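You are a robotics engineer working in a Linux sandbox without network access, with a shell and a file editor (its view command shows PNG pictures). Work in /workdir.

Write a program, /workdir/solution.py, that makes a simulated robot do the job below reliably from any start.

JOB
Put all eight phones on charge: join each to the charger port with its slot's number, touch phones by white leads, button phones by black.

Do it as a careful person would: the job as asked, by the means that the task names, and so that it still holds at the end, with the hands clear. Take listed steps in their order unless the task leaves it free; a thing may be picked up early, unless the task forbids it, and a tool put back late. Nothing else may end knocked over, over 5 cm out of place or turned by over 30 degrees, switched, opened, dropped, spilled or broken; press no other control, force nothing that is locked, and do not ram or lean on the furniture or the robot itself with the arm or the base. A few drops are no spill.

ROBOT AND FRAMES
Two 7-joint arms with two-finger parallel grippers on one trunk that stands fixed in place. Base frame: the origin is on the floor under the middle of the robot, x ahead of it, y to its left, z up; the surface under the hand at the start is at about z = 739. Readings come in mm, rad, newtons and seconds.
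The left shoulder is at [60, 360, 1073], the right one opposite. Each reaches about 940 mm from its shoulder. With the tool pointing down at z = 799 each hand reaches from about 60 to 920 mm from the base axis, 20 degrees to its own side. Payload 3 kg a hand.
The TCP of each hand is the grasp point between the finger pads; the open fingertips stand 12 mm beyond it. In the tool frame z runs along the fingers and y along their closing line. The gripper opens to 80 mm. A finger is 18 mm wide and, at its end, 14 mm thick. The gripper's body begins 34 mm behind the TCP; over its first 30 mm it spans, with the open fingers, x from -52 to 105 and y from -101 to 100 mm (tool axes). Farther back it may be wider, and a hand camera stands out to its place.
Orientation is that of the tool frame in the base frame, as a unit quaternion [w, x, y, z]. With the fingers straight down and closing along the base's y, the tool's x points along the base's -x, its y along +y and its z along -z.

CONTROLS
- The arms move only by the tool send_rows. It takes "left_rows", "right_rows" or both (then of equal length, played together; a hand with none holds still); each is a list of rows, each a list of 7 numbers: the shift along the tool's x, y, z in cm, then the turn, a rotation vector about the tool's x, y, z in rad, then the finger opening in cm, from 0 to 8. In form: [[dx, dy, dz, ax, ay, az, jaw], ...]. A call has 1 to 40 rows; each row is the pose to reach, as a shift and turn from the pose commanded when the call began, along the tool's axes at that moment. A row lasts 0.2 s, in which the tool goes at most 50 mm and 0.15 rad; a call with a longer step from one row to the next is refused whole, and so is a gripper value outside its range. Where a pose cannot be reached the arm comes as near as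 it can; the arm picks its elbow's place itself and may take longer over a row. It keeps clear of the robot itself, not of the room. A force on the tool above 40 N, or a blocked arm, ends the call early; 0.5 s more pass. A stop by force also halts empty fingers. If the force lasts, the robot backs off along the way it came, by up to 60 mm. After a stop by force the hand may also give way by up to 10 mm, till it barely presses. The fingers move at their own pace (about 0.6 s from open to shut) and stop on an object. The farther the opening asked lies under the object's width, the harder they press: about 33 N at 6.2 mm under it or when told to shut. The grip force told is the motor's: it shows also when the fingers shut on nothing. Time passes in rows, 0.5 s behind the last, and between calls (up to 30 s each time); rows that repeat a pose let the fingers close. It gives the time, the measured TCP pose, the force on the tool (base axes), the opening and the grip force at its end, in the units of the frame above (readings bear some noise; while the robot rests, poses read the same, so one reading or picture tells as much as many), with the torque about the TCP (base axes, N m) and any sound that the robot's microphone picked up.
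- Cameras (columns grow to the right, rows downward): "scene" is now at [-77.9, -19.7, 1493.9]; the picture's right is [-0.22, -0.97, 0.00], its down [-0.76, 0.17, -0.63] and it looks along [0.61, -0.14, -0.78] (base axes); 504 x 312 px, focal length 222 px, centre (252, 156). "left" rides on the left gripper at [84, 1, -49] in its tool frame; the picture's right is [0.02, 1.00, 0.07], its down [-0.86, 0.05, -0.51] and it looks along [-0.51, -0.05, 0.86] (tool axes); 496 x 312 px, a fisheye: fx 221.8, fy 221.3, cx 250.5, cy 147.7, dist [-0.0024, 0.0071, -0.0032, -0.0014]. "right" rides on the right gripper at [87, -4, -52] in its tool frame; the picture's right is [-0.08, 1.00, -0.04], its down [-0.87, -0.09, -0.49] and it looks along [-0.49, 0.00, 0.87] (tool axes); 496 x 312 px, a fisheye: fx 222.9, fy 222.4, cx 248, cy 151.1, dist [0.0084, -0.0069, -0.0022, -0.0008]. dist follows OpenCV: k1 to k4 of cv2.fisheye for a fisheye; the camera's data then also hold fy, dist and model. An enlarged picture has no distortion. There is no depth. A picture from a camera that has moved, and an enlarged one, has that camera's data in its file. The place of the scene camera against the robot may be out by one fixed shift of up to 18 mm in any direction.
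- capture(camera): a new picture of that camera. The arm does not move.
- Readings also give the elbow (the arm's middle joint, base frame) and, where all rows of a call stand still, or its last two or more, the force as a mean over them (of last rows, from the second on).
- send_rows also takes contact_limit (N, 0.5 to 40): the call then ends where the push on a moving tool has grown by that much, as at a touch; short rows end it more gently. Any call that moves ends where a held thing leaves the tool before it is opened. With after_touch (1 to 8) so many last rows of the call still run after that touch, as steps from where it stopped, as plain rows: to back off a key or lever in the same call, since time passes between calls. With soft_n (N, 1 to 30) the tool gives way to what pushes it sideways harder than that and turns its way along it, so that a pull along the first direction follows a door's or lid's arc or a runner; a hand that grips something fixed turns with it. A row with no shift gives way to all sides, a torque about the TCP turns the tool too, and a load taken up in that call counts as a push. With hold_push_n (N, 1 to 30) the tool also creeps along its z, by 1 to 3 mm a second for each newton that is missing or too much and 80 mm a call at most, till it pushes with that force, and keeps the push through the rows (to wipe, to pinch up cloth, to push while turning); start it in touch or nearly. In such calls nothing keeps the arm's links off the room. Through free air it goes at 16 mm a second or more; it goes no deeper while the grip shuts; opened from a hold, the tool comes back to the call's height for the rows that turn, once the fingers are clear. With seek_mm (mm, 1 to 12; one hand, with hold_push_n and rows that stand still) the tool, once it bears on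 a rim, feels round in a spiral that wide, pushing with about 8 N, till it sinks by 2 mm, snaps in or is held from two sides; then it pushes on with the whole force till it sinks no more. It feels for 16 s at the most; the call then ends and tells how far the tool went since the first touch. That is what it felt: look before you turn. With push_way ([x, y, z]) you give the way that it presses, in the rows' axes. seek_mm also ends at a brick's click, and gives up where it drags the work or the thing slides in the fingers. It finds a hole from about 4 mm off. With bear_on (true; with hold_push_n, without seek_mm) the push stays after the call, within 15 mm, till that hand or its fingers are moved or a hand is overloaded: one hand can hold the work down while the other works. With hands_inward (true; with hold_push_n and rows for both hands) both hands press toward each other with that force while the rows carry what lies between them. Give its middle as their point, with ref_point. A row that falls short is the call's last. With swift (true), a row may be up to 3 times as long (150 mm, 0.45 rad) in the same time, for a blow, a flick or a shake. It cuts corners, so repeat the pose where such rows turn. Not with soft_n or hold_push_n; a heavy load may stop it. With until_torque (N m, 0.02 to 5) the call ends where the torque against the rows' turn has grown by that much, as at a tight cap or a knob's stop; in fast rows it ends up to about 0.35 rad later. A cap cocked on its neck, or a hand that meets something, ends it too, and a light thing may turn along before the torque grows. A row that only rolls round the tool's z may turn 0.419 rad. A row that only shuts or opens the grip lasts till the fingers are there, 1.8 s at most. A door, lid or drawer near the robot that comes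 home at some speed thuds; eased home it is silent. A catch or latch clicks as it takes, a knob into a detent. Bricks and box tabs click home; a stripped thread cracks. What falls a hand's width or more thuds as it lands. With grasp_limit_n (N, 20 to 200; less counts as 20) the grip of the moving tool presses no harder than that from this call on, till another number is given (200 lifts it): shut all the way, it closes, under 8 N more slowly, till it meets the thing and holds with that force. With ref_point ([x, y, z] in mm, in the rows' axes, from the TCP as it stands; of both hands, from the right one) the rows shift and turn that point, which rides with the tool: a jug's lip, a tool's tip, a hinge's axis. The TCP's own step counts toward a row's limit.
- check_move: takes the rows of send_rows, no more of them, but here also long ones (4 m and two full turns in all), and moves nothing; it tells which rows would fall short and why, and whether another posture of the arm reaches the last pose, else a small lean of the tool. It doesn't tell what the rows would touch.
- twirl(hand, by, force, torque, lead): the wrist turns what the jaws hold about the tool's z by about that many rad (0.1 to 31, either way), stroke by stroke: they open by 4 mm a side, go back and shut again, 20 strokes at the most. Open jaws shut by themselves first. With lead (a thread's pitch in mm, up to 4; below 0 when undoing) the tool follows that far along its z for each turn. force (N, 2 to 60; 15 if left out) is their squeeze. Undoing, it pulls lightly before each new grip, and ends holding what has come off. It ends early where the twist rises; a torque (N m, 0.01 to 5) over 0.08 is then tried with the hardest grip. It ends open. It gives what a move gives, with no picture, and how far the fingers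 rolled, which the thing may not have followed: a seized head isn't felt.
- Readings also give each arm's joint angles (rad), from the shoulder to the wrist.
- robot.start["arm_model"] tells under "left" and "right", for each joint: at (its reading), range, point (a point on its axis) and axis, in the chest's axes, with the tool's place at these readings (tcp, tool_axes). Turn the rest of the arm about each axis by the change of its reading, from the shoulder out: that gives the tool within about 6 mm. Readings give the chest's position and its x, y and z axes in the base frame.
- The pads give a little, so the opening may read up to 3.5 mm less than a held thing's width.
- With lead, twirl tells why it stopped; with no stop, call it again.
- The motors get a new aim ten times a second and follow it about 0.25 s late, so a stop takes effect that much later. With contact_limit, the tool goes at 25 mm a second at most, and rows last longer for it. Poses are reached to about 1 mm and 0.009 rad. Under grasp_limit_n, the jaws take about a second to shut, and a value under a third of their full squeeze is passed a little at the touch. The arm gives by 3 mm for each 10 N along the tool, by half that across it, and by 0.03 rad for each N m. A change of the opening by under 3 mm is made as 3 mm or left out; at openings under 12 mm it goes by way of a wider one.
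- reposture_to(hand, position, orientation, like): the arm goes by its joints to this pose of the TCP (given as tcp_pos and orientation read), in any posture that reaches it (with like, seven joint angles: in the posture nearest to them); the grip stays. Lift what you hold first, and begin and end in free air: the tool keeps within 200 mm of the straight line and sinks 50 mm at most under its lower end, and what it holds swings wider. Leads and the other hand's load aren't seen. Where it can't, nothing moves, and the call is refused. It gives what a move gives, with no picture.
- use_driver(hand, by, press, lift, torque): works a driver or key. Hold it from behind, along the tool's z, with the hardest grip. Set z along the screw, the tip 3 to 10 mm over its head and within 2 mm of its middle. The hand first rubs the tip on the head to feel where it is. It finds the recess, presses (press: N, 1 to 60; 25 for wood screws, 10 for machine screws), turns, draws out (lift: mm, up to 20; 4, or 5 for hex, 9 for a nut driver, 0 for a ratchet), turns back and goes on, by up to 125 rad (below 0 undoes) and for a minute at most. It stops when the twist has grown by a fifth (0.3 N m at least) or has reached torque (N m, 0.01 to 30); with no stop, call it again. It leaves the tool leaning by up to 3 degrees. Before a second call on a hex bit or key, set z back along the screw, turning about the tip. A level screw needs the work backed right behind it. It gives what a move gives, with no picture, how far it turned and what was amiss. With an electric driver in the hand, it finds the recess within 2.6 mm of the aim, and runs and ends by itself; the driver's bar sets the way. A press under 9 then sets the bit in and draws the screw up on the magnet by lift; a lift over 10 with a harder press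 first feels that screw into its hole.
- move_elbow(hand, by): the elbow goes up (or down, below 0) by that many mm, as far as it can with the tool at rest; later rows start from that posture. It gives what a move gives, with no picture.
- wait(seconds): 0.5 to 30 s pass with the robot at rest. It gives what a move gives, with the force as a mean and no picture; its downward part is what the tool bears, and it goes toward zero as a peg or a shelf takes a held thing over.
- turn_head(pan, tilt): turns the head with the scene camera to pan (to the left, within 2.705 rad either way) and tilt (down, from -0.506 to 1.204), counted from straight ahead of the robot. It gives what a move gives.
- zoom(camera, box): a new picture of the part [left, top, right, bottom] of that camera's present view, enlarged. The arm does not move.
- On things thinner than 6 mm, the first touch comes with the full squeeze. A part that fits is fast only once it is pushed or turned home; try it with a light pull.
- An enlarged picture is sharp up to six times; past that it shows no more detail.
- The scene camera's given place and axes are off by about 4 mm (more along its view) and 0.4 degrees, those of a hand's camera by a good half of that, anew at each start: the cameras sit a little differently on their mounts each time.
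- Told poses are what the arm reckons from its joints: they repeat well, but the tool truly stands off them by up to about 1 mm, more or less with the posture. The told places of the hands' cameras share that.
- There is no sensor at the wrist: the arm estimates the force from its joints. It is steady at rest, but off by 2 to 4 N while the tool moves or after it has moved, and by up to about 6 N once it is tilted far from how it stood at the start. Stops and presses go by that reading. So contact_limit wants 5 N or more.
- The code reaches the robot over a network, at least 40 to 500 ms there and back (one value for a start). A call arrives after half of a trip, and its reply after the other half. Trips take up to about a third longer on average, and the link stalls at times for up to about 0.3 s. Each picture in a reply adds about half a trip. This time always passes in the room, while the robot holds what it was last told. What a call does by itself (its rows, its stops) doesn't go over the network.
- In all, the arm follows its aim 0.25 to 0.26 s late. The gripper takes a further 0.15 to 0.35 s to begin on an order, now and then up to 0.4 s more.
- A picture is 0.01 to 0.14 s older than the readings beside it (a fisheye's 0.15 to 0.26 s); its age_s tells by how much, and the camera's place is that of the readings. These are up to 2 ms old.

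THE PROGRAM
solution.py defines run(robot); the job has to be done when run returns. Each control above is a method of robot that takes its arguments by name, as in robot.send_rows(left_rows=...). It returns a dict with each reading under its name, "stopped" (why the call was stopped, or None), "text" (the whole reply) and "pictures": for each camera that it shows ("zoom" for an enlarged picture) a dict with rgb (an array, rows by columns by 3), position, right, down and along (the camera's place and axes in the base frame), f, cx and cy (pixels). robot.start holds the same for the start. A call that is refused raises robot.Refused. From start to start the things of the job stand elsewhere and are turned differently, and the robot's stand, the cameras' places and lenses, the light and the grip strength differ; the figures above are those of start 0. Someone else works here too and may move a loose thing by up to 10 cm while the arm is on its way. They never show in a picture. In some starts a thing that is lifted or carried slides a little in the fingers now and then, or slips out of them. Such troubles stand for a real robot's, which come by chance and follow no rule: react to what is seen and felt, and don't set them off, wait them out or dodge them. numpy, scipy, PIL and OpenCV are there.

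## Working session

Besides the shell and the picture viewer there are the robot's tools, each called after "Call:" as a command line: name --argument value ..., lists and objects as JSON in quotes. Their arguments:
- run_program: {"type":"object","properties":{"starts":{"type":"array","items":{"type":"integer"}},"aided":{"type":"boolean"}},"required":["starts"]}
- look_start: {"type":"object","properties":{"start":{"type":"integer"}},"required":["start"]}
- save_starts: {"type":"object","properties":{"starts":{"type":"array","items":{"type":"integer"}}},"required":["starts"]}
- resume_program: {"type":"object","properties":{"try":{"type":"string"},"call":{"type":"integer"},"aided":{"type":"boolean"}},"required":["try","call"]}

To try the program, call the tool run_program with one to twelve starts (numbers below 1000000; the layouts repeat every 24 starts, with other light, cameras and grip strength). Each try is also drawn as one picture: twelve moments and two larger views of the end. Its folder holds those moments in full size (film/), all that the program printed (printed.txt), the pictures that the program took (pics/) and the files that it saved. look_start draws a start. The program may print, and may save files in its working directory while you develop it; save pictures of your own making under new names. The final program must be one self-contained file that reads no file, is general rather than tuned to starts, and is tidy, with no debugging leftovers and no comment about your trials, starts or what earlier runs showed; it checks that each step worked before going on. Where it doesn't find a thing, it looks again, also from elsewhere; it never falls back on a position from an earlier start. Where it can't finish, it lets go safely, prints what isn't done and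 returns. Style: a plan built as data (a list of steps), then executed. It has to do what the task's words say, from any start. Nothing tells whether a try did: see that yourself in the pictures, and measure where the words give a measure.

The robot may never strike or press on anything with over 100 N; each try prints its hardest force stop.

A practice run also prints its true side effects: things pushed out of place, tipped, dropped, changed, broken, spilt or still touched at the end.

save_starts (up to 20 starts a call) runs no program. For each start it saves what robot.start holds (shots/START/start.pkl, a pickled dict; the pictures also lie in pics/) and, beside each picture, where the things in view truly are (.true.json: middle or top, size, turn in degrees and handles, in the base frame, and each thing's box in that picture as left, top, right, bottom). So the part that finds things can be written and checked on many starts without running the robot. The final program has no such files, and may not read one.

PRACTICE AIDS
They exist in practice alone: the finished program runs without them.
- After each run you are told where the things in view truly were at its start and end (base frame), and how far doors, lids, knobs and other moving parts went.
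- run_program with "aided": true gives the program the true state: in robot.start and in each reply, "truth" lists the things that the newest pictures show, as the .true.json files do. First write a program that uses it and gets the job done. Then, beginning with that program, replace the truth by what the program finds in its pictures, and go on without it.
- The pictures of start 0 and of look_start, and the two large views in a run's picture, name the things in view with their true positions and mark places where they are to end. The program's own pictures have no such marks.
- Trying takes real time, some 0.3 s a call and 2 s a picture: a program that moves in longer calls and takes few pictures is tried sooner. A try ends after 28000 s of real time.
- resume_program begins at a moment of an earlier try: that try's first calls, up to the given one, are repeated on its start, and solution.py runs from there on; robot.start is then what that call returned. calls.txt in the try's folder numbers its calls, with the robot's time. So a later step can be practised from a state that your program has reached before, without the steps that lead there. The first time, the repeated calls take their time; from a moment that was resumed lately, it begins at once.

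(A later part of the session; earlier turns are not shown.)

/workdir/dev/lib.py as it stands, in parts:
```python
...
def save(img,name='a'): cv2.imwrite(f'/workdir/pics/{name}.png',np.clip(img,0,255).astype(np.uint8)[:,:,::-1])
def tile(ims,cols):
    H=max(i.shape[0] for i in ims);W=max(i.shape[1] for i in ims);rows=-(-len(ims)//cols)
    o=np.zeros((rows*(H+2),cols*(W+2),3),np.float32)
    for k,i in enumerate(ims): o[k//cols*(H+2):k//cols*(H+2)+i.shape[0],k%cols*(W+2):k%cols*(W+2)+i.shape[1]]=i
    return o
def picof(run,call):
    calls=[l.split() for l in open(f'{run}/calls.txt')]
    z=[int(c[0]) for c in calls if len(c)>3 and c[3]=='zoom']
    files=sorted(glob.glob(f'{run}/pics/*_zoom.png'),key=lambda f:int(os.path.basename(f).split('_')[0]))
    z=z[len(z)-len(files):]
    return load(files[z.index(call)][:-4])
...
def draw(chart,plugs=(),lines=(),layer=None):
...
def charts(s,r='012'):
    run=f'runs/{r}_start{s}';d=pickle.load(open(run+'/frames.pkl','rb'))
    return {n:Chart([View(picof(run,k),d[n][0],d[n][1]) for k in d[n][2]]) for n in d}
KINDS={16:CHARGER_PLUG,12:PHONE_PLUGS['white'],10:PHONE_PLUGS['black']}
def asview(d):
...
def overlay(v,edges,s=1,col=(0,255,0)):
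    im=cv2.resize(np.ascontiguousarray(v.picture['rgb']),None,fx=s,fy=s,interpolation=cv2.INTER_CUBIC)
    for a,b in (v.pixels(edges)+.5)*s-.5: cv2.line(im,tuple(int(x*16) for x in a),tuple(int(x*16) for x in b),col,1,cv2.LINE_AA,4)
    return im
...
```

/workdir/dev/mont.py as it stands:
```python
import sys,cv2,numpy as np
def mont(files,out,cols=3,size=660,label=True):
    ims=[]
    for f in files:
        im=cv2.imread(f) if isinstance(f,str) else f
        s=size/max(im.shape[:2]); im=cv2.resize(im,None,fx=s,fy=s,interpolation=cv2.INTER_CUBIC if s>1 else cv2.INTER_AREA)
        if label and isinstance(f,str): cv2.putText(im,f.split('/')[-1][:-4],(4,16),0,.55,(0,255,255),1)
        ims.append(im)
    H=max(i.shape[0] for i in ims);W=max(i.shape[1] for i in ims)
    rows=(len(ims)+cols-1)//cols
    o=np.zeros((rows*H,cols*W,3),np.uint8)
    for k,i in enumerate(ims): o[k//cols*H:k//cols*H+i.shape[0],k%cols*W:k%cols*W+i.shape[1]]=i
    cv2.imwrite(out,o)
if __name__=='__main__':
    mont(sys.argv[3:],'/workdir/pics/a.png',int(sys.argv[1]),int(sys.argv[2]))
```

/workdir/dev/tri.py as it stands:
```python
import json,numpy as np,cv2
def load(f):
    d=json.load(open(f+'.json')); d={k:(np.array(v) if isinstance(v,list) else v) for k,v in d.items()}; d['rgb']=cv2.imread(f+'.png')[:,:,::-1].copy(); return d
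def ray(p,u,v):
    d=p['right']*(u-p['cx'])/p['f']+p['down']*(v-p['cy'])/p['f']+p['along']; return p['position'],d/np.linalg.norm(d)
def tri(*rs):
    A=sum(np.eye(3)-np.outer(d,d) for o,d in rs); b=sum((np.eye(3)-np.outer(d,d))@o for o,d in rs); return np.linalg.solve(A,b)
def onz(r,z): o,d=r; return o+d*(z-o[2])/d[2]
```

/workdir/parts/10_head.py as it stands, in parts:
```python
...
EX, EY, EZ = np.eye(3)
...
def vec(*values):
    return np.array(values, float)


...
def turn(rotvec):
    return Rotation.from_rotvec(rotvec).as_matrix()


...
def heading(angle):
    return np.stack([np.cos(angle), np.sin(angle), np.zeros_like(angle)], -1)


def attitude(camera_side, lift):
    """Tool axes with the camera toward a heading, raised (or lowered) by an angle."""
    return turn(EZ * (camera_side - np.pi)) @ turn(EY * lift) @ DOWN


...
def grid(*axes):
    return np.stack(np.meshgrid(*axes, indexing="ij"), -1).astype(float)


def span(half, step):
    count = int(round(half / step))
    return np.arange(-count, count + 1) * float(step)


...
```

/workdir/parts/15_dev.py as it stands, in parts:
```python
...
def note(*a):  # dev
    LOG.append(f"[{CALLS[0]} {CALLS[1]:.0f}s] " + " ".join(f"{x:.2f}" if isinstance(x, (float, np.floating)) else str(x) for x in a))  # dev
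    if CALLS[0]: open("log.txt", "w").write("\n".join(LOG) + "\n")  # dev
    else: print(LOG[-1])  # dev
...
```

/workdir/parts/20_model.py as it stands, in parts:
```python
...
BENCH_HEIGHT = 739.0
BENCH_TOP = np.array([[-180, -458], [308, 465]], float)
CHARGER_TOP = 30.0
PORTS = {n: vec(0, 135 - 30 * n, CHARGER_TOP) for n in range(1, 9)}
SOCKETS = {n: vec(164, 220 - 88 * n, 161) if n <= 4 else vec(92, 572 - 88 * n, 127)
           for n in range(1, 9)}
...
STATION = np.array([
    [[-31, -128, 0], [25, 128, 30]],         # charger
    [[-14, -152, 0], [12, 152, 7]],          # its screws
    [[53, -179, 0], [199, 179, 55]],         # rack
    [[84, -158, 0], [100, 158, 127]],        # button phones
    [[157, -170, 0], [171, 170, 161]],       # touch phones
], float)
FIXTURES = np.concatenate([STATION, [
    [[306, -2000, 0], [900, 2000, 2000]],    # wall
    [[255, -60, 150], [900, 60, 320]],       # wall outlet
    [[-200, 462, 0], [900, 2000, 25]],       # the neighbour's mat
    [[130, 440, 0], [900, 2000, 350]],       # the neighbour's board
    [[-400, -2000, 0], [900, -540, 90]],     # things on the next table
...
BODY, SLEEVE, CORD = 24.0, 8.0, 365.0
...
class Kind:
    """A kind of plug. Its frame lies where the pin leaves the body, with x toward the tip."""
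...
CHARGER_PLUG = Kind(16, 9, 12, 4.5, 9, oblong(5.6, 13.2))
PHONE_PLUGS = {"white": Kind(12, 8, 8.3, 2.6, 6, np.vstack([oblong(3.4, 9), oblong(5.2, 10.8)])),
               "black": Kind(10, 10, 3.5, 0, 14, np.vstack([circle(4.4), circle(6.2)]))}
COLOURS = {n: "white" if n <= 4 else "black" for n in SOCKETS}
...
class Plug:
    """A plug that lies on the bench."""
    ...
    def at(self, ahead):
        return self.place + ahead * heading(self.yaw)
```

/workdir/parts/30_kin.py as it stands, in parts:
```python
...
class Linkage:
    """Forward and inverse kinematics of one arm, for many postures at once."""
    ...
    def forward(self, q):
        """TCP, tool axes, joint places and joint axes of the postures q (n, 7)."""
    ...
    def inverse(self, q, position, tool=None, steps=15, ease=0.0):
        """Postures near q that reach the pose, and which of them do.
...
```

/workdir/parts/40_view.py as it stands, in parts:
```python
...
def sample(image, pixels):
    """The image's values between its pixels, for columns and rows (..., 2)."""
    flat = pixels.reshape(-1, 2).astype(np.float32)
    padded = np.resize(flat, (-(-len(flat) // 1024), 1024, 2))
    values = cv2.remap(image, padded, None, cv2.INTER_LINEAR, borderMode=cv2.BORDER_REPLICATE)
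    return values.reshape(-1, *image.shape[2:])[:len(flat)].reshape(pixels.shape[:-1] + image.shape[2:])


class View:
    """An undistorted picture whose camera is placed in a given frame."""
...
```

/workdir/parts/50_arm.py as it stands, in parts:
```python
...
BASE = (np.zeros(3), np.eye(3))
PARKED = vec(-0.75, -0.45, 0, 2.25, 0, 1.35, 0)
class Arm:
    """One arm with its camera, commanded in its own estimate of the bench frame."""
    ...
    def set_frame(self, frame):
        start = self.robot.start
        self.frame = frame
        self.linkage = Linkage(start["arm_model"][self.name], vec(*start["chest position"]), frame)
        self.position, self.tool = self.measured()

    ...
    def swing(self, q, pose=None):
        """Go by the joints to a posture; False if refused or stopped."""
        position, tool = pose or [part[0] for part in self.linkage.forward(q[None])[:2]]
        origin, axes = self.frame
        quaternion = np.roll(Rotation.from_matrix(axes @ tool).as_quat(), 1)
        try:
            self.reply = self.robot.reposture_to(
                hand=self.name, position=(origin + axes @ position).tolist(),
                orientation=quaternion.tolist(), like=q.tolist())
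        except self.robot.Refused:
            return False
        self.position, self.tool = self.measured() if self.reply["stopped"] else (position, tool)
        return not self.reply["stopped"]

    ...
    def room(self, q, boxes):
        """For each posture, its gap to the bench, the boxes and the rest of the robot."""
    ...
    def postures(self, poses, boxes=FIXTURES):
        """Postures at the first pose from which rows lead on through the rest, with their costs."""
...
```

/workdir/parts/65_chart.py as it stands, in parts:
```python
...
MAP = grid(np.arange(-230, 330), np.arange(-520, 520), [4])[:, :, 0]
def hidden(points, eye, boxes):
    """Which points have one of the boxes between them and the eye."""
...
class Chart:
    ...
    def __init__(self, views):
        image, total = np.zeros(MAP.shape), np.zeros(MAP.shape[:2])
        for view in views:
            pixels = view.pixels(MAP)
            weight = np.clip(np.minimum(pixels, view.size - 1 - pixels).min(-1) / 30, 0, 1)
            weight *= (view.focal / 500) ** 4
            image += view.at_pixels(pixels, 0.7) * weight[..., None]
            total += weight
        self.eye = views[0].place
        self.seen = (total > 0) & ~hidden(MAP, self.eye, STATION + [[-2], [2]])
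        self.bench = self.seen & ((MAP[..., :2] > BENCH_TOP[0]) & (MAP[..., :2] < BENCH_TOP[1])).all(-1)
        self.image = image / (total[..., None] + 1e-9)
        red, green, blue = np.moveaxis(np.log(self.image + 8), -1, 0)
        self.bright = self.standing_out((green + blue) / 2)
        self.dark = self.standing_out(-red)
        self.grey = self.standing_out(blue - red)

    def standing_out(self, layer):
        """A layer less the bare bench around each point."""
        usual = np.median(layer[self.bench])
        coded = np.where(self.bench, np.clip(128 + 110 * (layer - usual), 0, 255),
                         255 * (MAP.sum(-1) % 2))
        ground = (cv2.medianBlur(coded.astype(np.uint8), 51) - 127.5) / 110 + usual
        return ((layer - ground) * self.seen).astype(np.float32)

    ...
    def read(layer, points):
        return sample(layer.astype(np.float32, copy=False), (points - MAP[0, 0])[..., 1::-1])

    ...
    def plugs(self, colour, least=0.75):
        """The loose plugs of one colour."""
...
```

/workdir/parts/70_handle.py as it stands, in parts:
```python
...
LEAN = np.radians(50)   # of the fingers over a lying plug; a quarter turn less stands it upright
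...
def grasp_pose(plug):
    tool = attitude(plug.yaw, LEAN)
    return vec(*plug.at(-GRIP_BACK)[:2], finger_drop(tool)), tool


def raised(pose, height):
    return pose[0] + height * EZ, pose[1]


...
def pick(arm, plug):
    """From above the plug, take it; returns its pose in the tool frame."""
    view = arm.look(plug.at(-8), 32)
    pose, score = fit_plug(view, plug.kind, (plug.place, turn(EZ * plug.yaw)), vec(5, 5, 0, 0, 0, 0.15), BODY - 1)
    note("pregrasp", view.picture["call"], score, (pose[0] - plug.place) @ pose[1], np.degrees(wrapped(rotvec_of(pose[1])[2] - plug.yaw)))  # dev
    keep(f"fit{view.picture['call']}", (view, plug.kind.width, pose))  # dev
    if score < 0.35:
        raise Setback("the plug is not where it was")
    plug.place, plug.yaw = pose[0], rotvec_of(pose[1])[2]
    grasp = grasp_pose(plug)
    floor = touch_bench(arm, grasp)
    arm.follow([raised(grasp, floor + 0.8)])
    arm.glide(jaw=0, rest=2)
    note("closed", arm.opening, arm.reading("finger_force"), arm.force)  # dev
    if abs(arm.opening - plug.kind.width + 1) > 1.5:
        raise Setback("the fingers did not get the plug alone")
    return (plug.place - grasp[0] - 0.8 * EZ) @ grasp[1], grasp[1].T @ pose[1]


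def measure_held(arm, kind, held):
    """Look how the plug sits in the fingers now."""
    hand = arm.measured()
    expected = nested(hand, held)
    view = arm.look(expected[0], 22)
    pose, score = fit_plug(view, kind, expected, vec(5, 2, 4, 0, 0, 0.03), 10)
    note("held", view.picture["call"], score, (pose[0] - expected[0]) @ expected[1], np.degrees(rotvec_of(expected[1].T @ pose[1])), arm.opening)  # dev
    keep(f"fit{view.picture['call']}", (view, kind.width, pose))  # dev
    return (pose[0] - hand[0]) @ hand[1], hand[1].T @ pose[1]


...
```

View /workdir/pics/a.png

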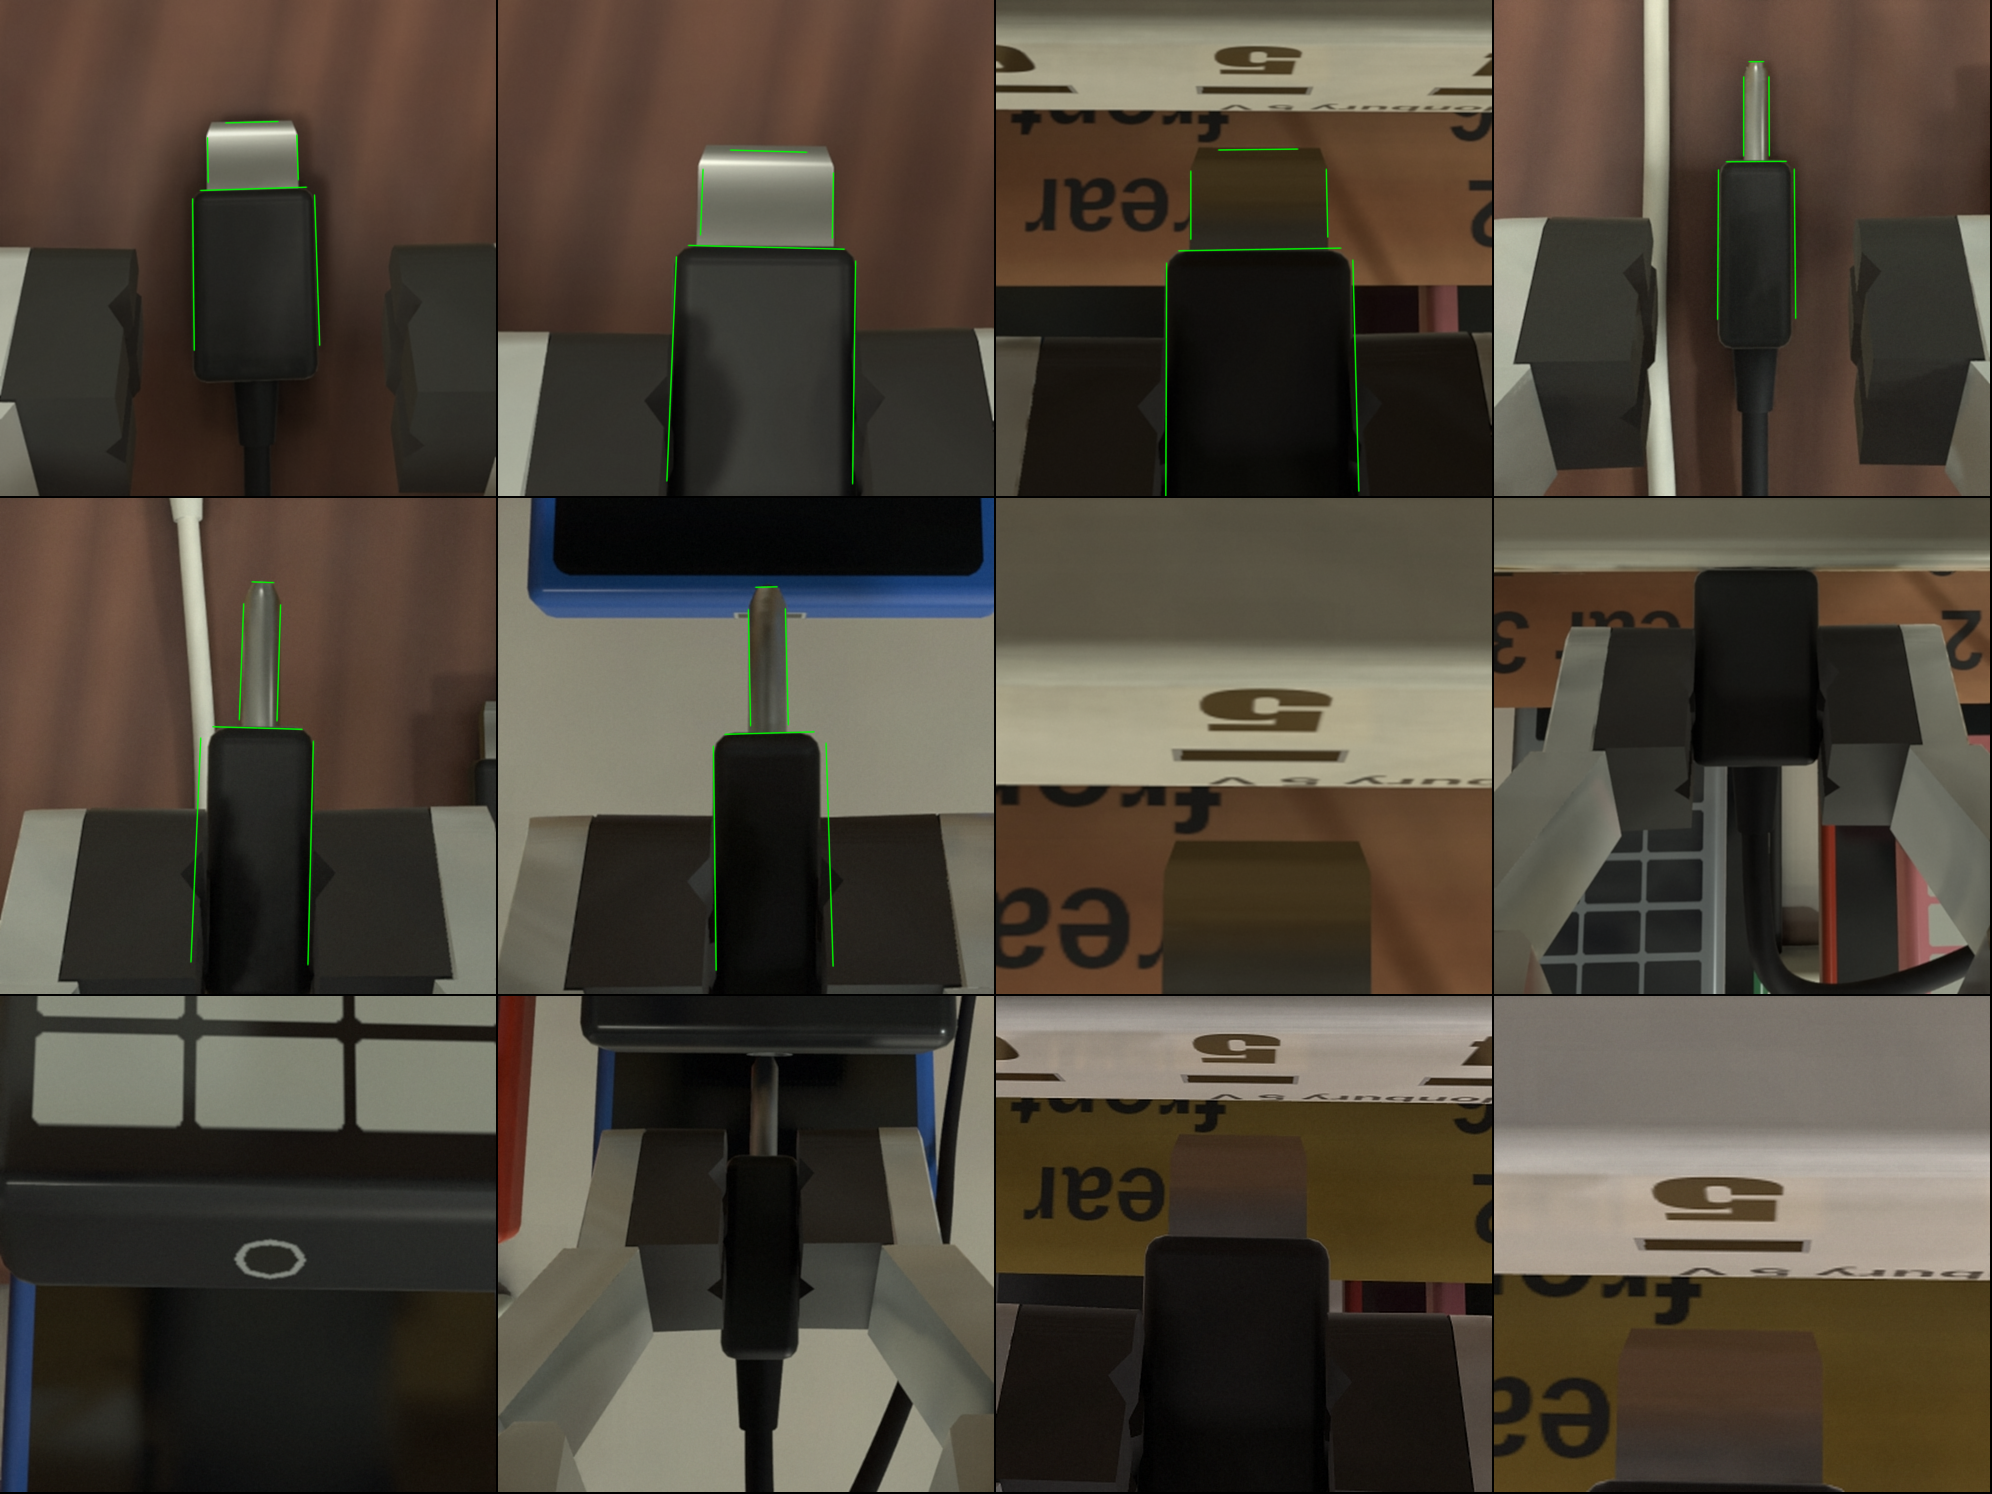

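```bash
cd /workdir && cat >> dev/lib.py <<'EOF'
class Mock:
    class Refused(Exception): pass
    def __init__(s,n):
        s.start=pickle.load(open(f'/workdir/shots/{n}/start.pkl','rb')); s.state=dict(s.start); s.n=0
        s.link={h:Linkage(s.start['arm_model'][h],vec(*s.start['chest position']),BASE) for h in ('left','right')}
    def put(s,h,q):
        p,T=[a[0] for a in s.link[h].forward(np.array(q)[None])[:2]]
        s.state=dict(s.state,**{h+'_joint angles':list(q),h+'_tcp_pos':p,h+'_orientation':np.roll(Rotation.from_matrix(T).as_quat(),1)},stopped=None,text=''); s.n+=1; return s.state
    def reposture_to(s,hand,position,orientation,like): return s.put(hand,like)
    def send_rows(s,**k):
        h='left' if 'left_rows' in k else 'right'; q=np.array(s.state[h+'_joint angles'])[None]; p,T=[a[0] for a in s.link[h].forward(q)[:2]]; ok=True
        for r in np.array(k[h+'_rows']): q,g=s.link[h].inverse(q,p+T@r[:3]*10,T@turn(r[3:6]),5); ok&=g[0]
        r=s.put(h,q[0]); r['text']='' if ok else 'out of reach'; return r
def mock(n):
    r=Mock(n); L,R=Arm(r,'left'),Arm(r,'right'); L.other,R.other=R,L
    d=pickle.load(open(f'/workdir/runs/012_start{n}/frames.pkl','rb'))
    for a in (L,R): a.set_frame(d[a.name][0]); a.swing(PARKED)
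    return L,R
EOF
cat > /tmp/t.py <<'EOF'
exec(open('/workdir/dev/lib.py').read())
P={}
for s in range(1,13):
    P[s]=[(p.kind.width,p.colour,p.place,p.yaw) for n,ch in charts(s).items() for col in ('black','white') for p in ch.plugs(col,.8) if p.place[1]*(1 if n=='left' else -1)>20]
pickle.dump(P,open('dev/plugs.pkl','wb'))
EOF
python3 /tmp/t.py
cat > /tmp/t2.py <<'EOF'
exec(open('/workdir/dev/lib.py').read())
P=pickle.load(open('dev/plugs.pkl','rb'))
def strain(a,poses):
    o=a.postures(poses)
    return '--' if not o else '%02d'%min(99,100*min((c-np.linalg.norm(q-a.joints))/6 for c,q in o))
for s in (1,2,4,5,7):
    L,R=mock(s); t=time.time()
    print(s,L.frame[0])
    for w,col,pl,yaw in P[s]:
        if w==16:
            g=grasp_pose(Plug(CHARGER_PLUG,col,pl,yaw,1))
            print('  ',col[0],pl[:2].round(),round(np.degrees(yaw)),[strain(a,[raised(g,100),g,raised(g,100)])+'/'+strain(a,[raised(g,100),g,raised(g,400)]) for a in (L,R)],end='')
    print()
    row=[]
    for n in (8,6,4,2):
        y=PORTS[n][1]; T=attitude(-np.pi/2,LEAN); U=attitude(np.pi,LEAN-np.pi/2)
        poses=[(vec(-90,min(y+300,350),420),T),(vec(-90,y+20,80),T),(vec(-75,y,80),U),(vec(-11,y,50),U)]
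        g=grasp_pose(Plug(CHARGER_PLUG,'',vec(-80,min(y+310,400),0),np.radians(70),1))
        p2=[raised(g,100),g,raised(g,100),(SOCKETS[n]+vec(-40,0,90),U),(SOCKETS[n]+vec(-11,0,20),U)]
        row.append(f"{n}: lay {strain(L,poses)} {strain(R,poses)} phone {strain(L,p2)} {strain(R,p2)} |")
    print('  ',*row,round(time.time()-t))
EOF
python3 /tmp/t2.py
```

```text
1 [ 451.14 -284.16  746.62]
   b [-104. -113.] 92 ['--/--', '13/13']   b [ -63. -245.] 116 ['--/--', '00/00']   w [ 182. -218.] 92 ['--/--', '00/00']   w [  35. -215.] 90 ['--/--', '00/00']   b [-54. 213.] -102 ['03/04', '00/00']   b [-152.  146.] -100 ['04/08', '03/03']   w [ 36. 180.] -72 ['10/17', '00/00']   w [229. 158.] -62 ['--/--', '--/--']
   8: lay -- 99 phone -- -- | 6: lay 15 -- phone 01 37 | 4: lay 19 99 phone -- 36 | 2: lay 24 62 phone 02 37 | 12
2 [461.77   2.52 742.78]
   b [-112. -198.] 98 ['--/--', '20/22']   b [ -75. -300.] 92 ['--/--', '09/09']   w [  33. -208.] 78 ['--/--', '04/05']   w [230. -87.] 114 ['--/--', '--/--']   b [-138.  201.] -92 ['51/--', '--/--']   b [-54. 193.] -84 ['28/86', '--/--']   w [139. 246.] -110 ['--/--', '--/--']   w [ 26. 247.] -106 ['--/--', '--/--']
   8: lay 46 -- phone -- -- | 6: lay 80 -- phone 17 17 | 4: lay -- -- phone 34 12 | 2: lay -- -- phone 72 08 | 8
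4 [ 531.03 -159.61  748.59]
   b [ -94. -164.] 68 ['--/--', '41/53']   b [-106. -297.] 88 ['--/--', '06/06']   w [  27. -191.] 82 ['--/--', '02/02']   b [-135.  216.] -86 ['11/16', '01/01']   b [-24. 195.] -84 ['01/02', '02/02']   w [190. 243.] -72 ['--/--', '--/--']   w [ 52. 267.] -82 ['00/01', '--/--']
   8: lay 04 34 phone -- -- | 6: lay 04 -- phone 01 14 | 4: lay 05 -- phone -- 16 | 2: lay 07 -- phone 03 11 | 11
5 [ 426.85 -154.1   739.69]
   b [-122. -194.] 114 ['--/--', '37/39']   b [-109. -300.] 94 ['--/--', '24/24']   w [  39. -264.] 88 ['--/--', '05/06']   w [ 188. -209.] 100 ['--/--', '--/--']   b [-27. 265.] -68 ['16/31', '02/02']   b [-119.  148.] -92 ['14/27', '00/00']   w [ 22. 213.] -92 ['03/04', '03/--']
   8: lay 11 87 phone -- -- | 6: lay 17 45 phone 04 67 | 4: lay 25 -- phone 06 53 | 2: lay 30 -- phone 14 39 | 11
7 [ 444.27 -110.57  734.6 ]
   b [-120. -116.] 122 ['--/--', '--/--']   b [-108. -202.] 98 ['--/--', '63/73']   w [  30. -183.] 92 ['--/--', '09/10']   w [ 106. -265.] 100 ['--/--', '01/01']   b [-106.   92.] -86 ['09/20', '00/00']   b [-126.  287.] -98 ['30/36', '--/--']   w [166. 243.] -82 ['--/--', '--/--']   w [ 35. 244.] -94 ['02/02', '--/--']
   8: lay 13 45 phone -- -- | 6: lay 18 -- phone 06 55 | 4: lay 24 -- phone 09 41 | 2: lay 29 -- phone 18 27 | 11
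```

```bash
cd /workdir && cat > /tmp/t2.py <<'EOF'
exec(open('/workdir/dev/lib.py').read())
L,R=mock(2); k=L.linkage; print(k.low,k.high)
def best(a,pose,boxes=FIXTURES):
    k=a.linkage; q,g=k.inverse(a.random.uniform(k.low,k.high,(150,7)),*pose,60,.1); q=q[g]
    if not len(q): return None
    r=a.room(q,boxes); 
    if r.max()<=0: return 'room %.0f'%r.max()
    q=q[r>0]; m=np.minimum(q-k.low,k.high-q).min(1); return round(m.max(),2),q[m.argmax()]
T=attitude(-np.pi/2,LEAN); U=attitude(np.pi,LEAN-np.pi/2)
for p in [(vec(-90,350,420),T),(vec(-90,200,250),T),(vec(-90,80,80),T),(vec(-75,75,80),U),(vec(-11,75,50),U),(vec(139,266,15),attitude(np.radians(-110),LEAN)),(vec(26,266,15),attitude(np.radians(-106),LEAN)),(vec(-138,220,15),T)]: print(p[0],best(L,p))
ims=[]
for s in (2,9,8,4):
    run=f'runs/012_start{s}';d=pickle.load(open(run+'/frames.pkl','rb'))
    v=View(picof(run,3),d['left'][0]); v2=View(picof(run,d['left'][2][0]),d['left'][0],d['left'][1])
    E=np.array([[[130,440,0],[130,440,350]],[[130,440,0],[300,440,0]],[[130,440,0],[130,700,0]],[[130,440,350],[300,440,350]],[[255,-60,150],[255,60,150]],[[255,-60,150],[255,-60,320]]],float)
    v0=View(load(f'{run}/pics/000_scene'),d['left'][0])
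    ims+=[overlay(v,E),overlay(v0,E),overlay(v2,E)[:312]]
save(tile(ims,3))
EOF
python3 /tmp/t2.py
```

```text
[-2.86 -1.73 -2.86  0.1  -2.86 -0.58 -3.65] [2.86 1.73 2.86 2.97 2.86 3.12 2.08]
[-90. 350. 420.] (np.float64(0.38), array([-1.61, -1.19,  0.63,  2.59,  1.05,  2.42,  0.63]))
[-90. 200. 250.] (np.float64(0.06), array([-1.6 ,  0.62,  1.61,  2.61, -2.61, -0.51, -1.93]))
[-90.  80.  80.] (np.float64(0.45), array([-0.99,  1.24,  1.  ,  2.52, -2.37,  0.12, -2.58]))
[-75.  75.  80.] (np.float64(0.41), array([-0.91, -0.88,  2.24,  2.56,  1.59, -0.05,  0.07]))
[-11.  75.  50.] (np.float64(0.62), array([ 2.03,  1.06, -0.89,  2.35,  1.97,  0.05, -0.38]))
[139. 266.  15.] room -49
[ 26. 266.  15.] (np.float64(0.57), array([-2.21, -0.84,  2.2 ,  2.4 ,  1.59,  1.52,  0.18]))
[-138.  220.   15.] (np.float64(0.33), array([-1.31,  1.21,  0.63,  2.64, -2.45, -0.04, -2.99]))
```

View /workdir/pics/a.png

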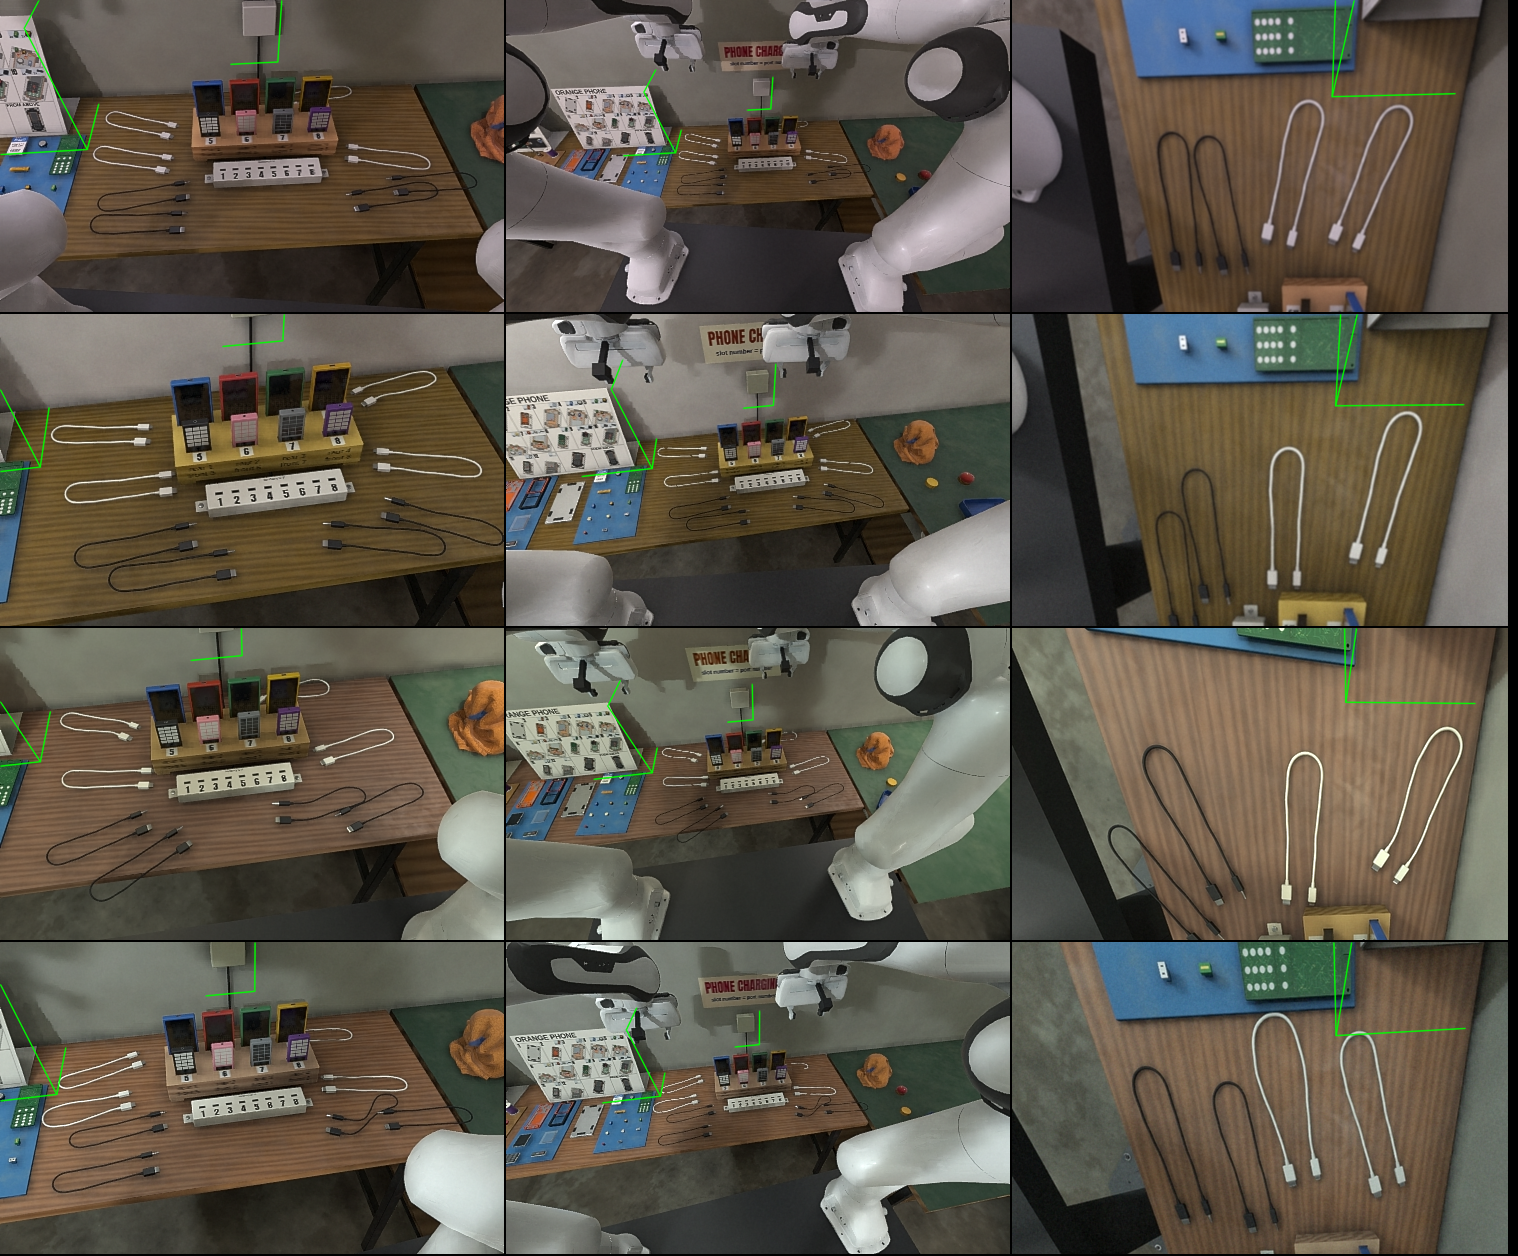

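```bash
cd /workdir && python3 - <<'EOF'
s=open('parts/20_model.py').read()
s=s.replace("[[-200, 462, 0]","[[-200, 448, 0]").replace("[[130, 440, 0], [900, 2000, 350]]","[[150, 500, 0], [900, 2000, 330]]").replace("[308, 465]","[308, 450]").replace("[[255, -60, 150], [900, 60, 320]]","[[265, -50, 180], [900, 50, 300]]")
s=s.replace("Kind(10, 10, 3.5, 0, 14,","Kind(9.5, 9.5, 3.3, 1, 14,")
open('parts/20_model.py','w').write(s)
s=open('parts/50_arm.py').read()
s=s.replace('''        except self.robot.Refused:
''','''        except self.robot.Refused:
            note("  from", self.name, self.joints, "to", q, position)  # dev
''')
open('parts/50_arm.py','w').write(s)
s=open('parts/70_handle.py').read()
s=s.replace("return (plug.place - grasp[0] - 0.8 * EZ) @ grasp[1]","return (plug.place - grasp[0] - 0.8 * EZ - max(floor - 1, 0) * EZ) @ grasp[1]")
s=s.replace("vec(5, 2, 4, 0, 0, 0.03)","vec(5, 2, 0, 0, 0, 0.01)")
open('parts/70_handle.py','w').write(s)
EOF
sed -i "s/10:PHONE_PLUGS\['black'\]/10:PHONE_PLUGS['black'],9.5:PHONE_PLUGS['black'],12.4:PHONE_PLUGS['white']/" dev/lib.py
cat > /tmp/t2.py <<'EOF'
exec(open('/workdir/dev/lib.py').read())
def strain(a,poses):
    o=a.postures(poses)
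    return '--' if not o else '%02d'%min(99,100*min((c-np.linalg.norm(q-a.joints))/6 for c,q in o))
T=attitude(-np.pi/2,LEAN); U=attitude(np.pi,LEAN-np.pi/2)
for s in (1,2,8,5,7):
    L,R=mock(s); t=time.time()
    print(s,L.frame[0])
    for xs in (-100,-60):
      row=[]
      for n in (8,5,4,1):
        y=PORTS[n][1]
        g=grasp_pose(Plug(CHARGER_PLUG,'',vec(xs,160,0),-np.pi/2,1))
        poses=[raised(g,80),g,raised(g,50),(vec(-80,(y+160)/2,85),attitude(-np.pi*.75,0)),(vec(-65,y,75),U),(vec(-11,y,50),U)]
        g=grasp_pose(Plug(CHARGER_PLUG,'',vec(xs,min(y+310,400),0),np.radians(70),1))
        S=SOCKETS[n]
        p2=[raised(g,80),g,raised(g,100),(vec(-30,(g[0][1]+S[1])/2,S[2]+90),attitude(np.pi*.75,0)),(S+vec(-40,0,90),U),(S+vec(-11,0,20),U)]
        row.append(f"{n}: port {strain(L,poses)} {strain(R,poses)} phone {strain(L,p2)} {strain(R,p2)} |")
      print('  ',xs,*row)
EOF
python3 /tmp/t2.py
```

```text
1 [ 451.14 -284.16  746.62]
   -100 8: port -- 99 phone -- -- | 5: port 08 99 phone 02 49 | 4: port 07 99 phone -- 58 | 1: port 07 41 phone 03 46 |
   -60 8: port -- 99 phone -- -- | 5: port 06 99 phone 02 34 | 4: port 07 99 phone -- 41 | 1: port 04 41 phone 02 31 |
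2 [461.77   2.52 742.78]
   -100 8: port 61 71 phone -- -- | 5: port 61 39 phone 36 19 | 4: port 63 25 phone 41 17 | 1: port 62 08 phone -- -- |
   -60 8: port 34 21 phone -- -- | 5: port 35 16 phone 31 11 | 4: port 34 16 phone 26 11 | 1: port 41 08 phone 65 08 |
8 [463.2  -42.32 745.86]
   -100 8: port 32 21 phone -- -- | 5: port 32 10 phone 20 26 | 4: port 33 09 phone 24 23 | 1: port 36 07 phone 61 12 |
   -60 8: port 18 21 phone -- -- | 5: port 17 10 phone 19 18 | 4: port 17 09 phone 15 16 | 1: port 19 09 phone 34 08 |
5 [ 426.85 -154.1   739.69]
   -100 8: port 13 80 phone -- -- | 5: port 13 25 phone 09 73 | 4: port 14 18 phone 08 64 | 1: port 15 12 phone 21 40 |
   -60 8: port 07 80 phone -- -- | 5: port 08 25 phone 07 49 | 4: port 08 18 phone 05 51 | 1: port 09 11 phone 12 29 |
7 [ 444.27 -110.57  734.6 ]
   -100 8: port 16 42 phone -- -- | 5: port 15 15 phone 14 57 | 4: port 16 12 phone 12 48 | 1: port 18 09 phone 29 28 |
   -60 8: port 08 43 phone -- -- | 5: port 09 15 phone 11 39 | 4: port 09 12 phone 07 38 | 1: port 10 09 phone 16 21 |
```

```bash
cd /workdir && cat > /tmp/t2.py <<'EOF'
exec(open('/workdir/dev/lib.py').read())
def strain(a,poses):
    o=a.postures(poses)
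    return '--' if not o else '%02d'%min(199,100*min((c-np.linalg.norm(q-a.joints))/6 for c,q in o))
U=attitude(np.pi,LEAN-np.pi/2)
for s in (1,2,5,7):
    L,R=mock(s); t=time.time()
    for sh in ((0,0,0),(-40,0,0),(-30,70,0)) if s==1 else [(0,0,0)]:
      L,R=mock(s)
      for a in (L,R): a.set_frame((a.frame[0]+sh,a.frame[1]))
      print(s,L.frame[0]); row=[]; xs=-65
      for n in (8,7,4,3):
        y=PORTS[n][1]
        g=grasp_pose(Plug(CHARGER_PLUG,'',vec(xs,-160,0),np.pi/2,1))
        poses=[raised(g,80),g,raised(g,50),(vec(-70,(y-160)/2,85),attitude(np.pi*.75,0)),(vec(-45,y,65),U),(vec(-11,y,50),U)]
        g=grasp_pose(Plug(CHARGER_PLUG,'',vec(xs,max(y-310,-390),0),np.radians(-80),1))
        S=SOCKETS[n]
        p2=[raised(g,80),g,raised(g,100),(vec(-0,(g[0][1]+S[1])/2,S[2]+90),attitude(-np.pi*.75,0)),(S+vec(-20,0,80),U),(S+vec(-11,0,20),U)]
        row.append(f"{n}: port {strain(L,poses)} {strain(R,poses)} ({strain(R,poses[-2:])}) phone {strain(L,p2)} {strain(R,p2)} ({strain(R,p2[-2:])}) |")
      print('  ',*row)
EOF
python3 /tmp/t2.py
```

```text
1 [ 451.14 -284.16  746.62]
   8: port -- 93 (89) phone -- 22 (11) | 7: port -- 102 (103) phone -- 22 (13) | 4: port -- 82 (81) phone -- 32 (04) | 3: port -- 71 (64) phone -- 39 (05) |
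1 [ 411.14 -284.16  746.62]
   8: port -- 177 (155) phone -- 41 (22) | 7: port -- -- (--) phone -- 41 (22) | 4: port -- -- (127) phone -- 61 (08) | 3: port -- -- (96) phone -- 76 (09) |
1 [ 421.14 -214.16  746.62]
   8: port -- 150 (149) phone -- 54 (18) | 7: port -- 128 (127) phone -- 60 (15) | 4: port -- 72 (54) phone -- 74 (07) | 3: port -- 64 (38) phone -- 90 (06) |
2 [461.77   2.52 742.78]
   8: port -- 15 (15) phone 15 19 (04) | 7: port -- 12 (11) phone 11 19 (03) | 4: port -- 13 (06) phone 07 09 (02) | 3: port -- 13 (07) phone 08 09 (02) |
5 [ 426.85 -154.1   739.69]
   8: port -- 81 (69) phone -- -- (19) | 7: port -- 65 (47) phone -- -- (14) | 4: port -- 72 (15) phone 22 83 (09) | 3: port -- 57 (12) phone 08 63 (06) |
7 [ 444.27 -110.57  734.6 ]
   8: port -- 49 (37) phone -- 86 (12) | 7: port -- 49 (24) phone 59 85 (09) | 4: port -- 50 (10) phone 08 44 (06) | 3: port -- 49 (09) phone 05 32 (04) |
```

```bash
cd /workdir && python3 - <<'EOF'
s=open('parts/65_chart.py').read()
s=s.replace('''        self.grey = self.standing_out(blue - red)
''','''        self.grey = self.standing_out(blue - red)
        self.cords = {"white": self.bright.clip(0, 1),
                      "black": np.sqrt(self.dark.clip(0) * (self.grey + 0.03).clip(0))}
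        self.clutter = (self.bright > 0.45) | (self.grey * (self.dark.clip(0) + 0.3) > 0.08)
''')
s=s.replace('''        self.seen = (total > 0) & ~hidden(MAP, self.eye, STATION + [[-2], [2]])
''','''        self.seen = (total > 0) & ~hidden(MAP, self.eye, [*STATION + [[-2], [2]], MAINS_CORD])
        self.seen &= MAP[..., 1] * np.sign(self.eye[1]) > -40
''')
s=s.rstrip('\n')+'''

    def trace(self, plug, ends=()):
        """The cord from a plug on, in steps of 4 mm, and which of the other plugs it ends at."""
        layer = self.cords[plug.colour]
        full = np.median(self.read(layer, plug.at(-BODY - SLEEVE - np.arange(8)[:, None]))) + 1e-3
        tracks, angles, scores = plug.at(-BODY - SLEEVE)[None, None], vec(plug.yaw + np.pi), vec(0)
        bends, last_bends, arrivals = span(0.45, 0.05), vec(0), []
        for step in range(1, int(CORD / 4) + 5):
            tried = angles[:, None] + bends
            points, aside = tracks[:, -1:] + 4 * heading(tried), 4 * heading(tried + np.pi / 2)
            on, left, right = (np.minimum(self.read(layer, points + way * aside) / full, 1.1)
                               for way in (0, 1, -1))
            gain = np.where(self.read(self.bench, points) > 0.5, on - 0.4 * np.minimum(left, right), 0.55)
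            totals = scores[:, None] + gain - 2 * bends ** 2 - 12 * (bends - last_bends[:, None]) ** 2
            order = np.argsort(-totals, axis=None)[:1200]
            cells = np.rint(np.dstack([points[..., :2] / 1.5, tried / 0.1])).reshape(-1, 3)[order]
            order = order[np.sort(np.unique(cells @ (1e6, 1e3, 1), return_index=True)[1])[:300]]
            i, j = np.unravel_index(order, totals.shape)
            tracks = np.concatenate([tracks[i], points[i, j, None]], 1)
            angles, scores, last_bends = tried[i, j], totals[i, j], bends[j]
            for end in ends if abs(4 * step - CORD) < 20 else ():
                there = ((np.linalg.norm(tracks[:, -1] - end.at(-BODY - SLEEVE), axis=1) < 5)
                         & (np.cos(angles - end.yaw) > 0.8) & (scores > 0.6 * step))
                arrivals += [(score / step, track, end) for score, track in zip(scores[there], tracks[there])]
        return max(arrivals, key=lambda arrival: arrival[0])[1:] if arrivals else (tracks[0], None)

    def littered(self, centre, yaw, along, across, but=()):
        """How many square mm of leads lie in two strips beside a line, but for one given cord."""
        points = grid(np.arange(*along), np.r_[np.arange(*across), -np.arange(*across)], [0])
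        points = centre + points.reshape(-1, 3) @ turn(EZ * yaw).T
        points = points[self.read(self.clutter, points) > 0.5]
        if len(but) and len(points):
            points = points[np.linalg.norm((points[:, None] - but)[..., :2], axis=-1).min(1) > 11]
        return len(points)


'''
s=s.replace("self.clutter = (self.bright > 0.45) | (self.grey * (self.dark.clip(0) + 0.3) > 0.08)","self.clutter = np.float32((self.bright > 0.45) | (self.grey * (self.dark.clip(0) + 0.3) > 0.08))")
s=s.replace("        layer = self.cords[plug.colour]\n","        layer, in_sight = self.cords[plug.colour], np.float32(self.bench)\n").replace("self.read(self.bench, points) > 0.5","self.read(in_sight, points) > 0.5").replace("sample(layer.astype(np.float32, copy=False), ","sample(layer, ")
open('parts/65_chart.py','w').write(s)
s=open('parts/20_model.py').read()
s=s.replace("FIXTURES = np.conc","MAINS_CORD = np.array([[20, -8, 0], [310, 8, 12]], float)\nFIXTURES = np.conc")
open('parts/20_model.py','w').write(s)
EOF
cat > /tmp/t.py <<'EOF'
exec(open('/workdir/dev/lib.py').read())
ims=[]
for s in range(1,13):
    c=charts(s);row=[]
    for n,ch in c.items():
        side=1 if n=='left' else -1; lines=[];allp=[]
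        for col in ('black','white'):
            P=[p for p in ch.plugs(col,.78) if p.place[1]*side>0]; allp+=P
            for p in P:
                if p.kind is CHARGER_PLUG:
                    t=time.time();tr,e=ch.trace(p,[q for q in P if q.kind is not CHARGER_PLUG]); lines.append(tr)
                    row.append(f"{col[0]}{4*len(tr)-4}:"+('none' if e is None else f"{np.linalg.norm(e.place-p.place):.0f}")+f"/{ch.littered(p.at(-12),p.yaw,(-10,11),(11.5,28))}")
        if (s,n) in ((5,'right'),(8,'right'),(11,'right'),(10,'left'),(7,'right'),(6,'left')):
            sl=np.s_[330:,0:520] if side>0 else np.s_[330:,520:]
            ims+=[draw(ch,allp,lines)[sl],draw(ch,layer=ch.clutter*255)[sl]]
    print(s,*row)
print(time.time()-t);save(tile(ims,4))
EOF
python3 /tmp/t.py
```

```text
1 b364:43/0 b364:41/90 w356:42/8 w364:43/0 b364:42/0 b364:43/0 w368:56/0 w364:42/0
2 b368:42/0 b380:none/160 w364:42/0 w364:41/0 b364:42/0 b364:42/0 w364:42/0 w364:43/0
3 b364:42/0 b380:none/0 w364:39/0 w356:42/0 b364:42/0 b364:42/0 w364:42/0 w364:43/0
4 b380:none/0 b380:none/0 w364:42/0 b364:43/3 b364:42/0 w364:42/0 w380:none/2
5 b368:43/0 b380:none/0 w380:none/0 w364:42/0 b380:none/0 b364:43/0 w364:42/0
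6 b364:42/70 b380:none/0 w364:42/0 w364:42/0 b368:42/0 b360:43/27 w364:41/0
7 b360:43/0 b360:42/68 w356:42/0 w360:42/0 b368:44/0 b380:none/0 w364:42/0 w364:43/0
8 b364:42/0 b368:43/0 w364:42/0 w368:42/0 b364:43/0 b380:none/0 w364:42/0 w364:41/0
9 b360:41/93 b364:43/6 w364:42/0 w364:43/0 b364:43/111 b368:42/0 w364:42/0 w364:41/0
10 b380:none/0 b368:43/0 w364:22/222 w364:42/0 b364:45/0 b364:42/17 w364:41/0 w364:43/0
11 b368:42/0 b368:43/0 w364:42/0 w364:43/0 b368:42/1 b380:none/0 w364:43/0 w360:42/0
12 b364:46/143 b368:45/0 b380:none/0 w356:42/0 b368:43/0 b360:41/64 w364:42/0 w364:43/0
0.06395506858825684
```

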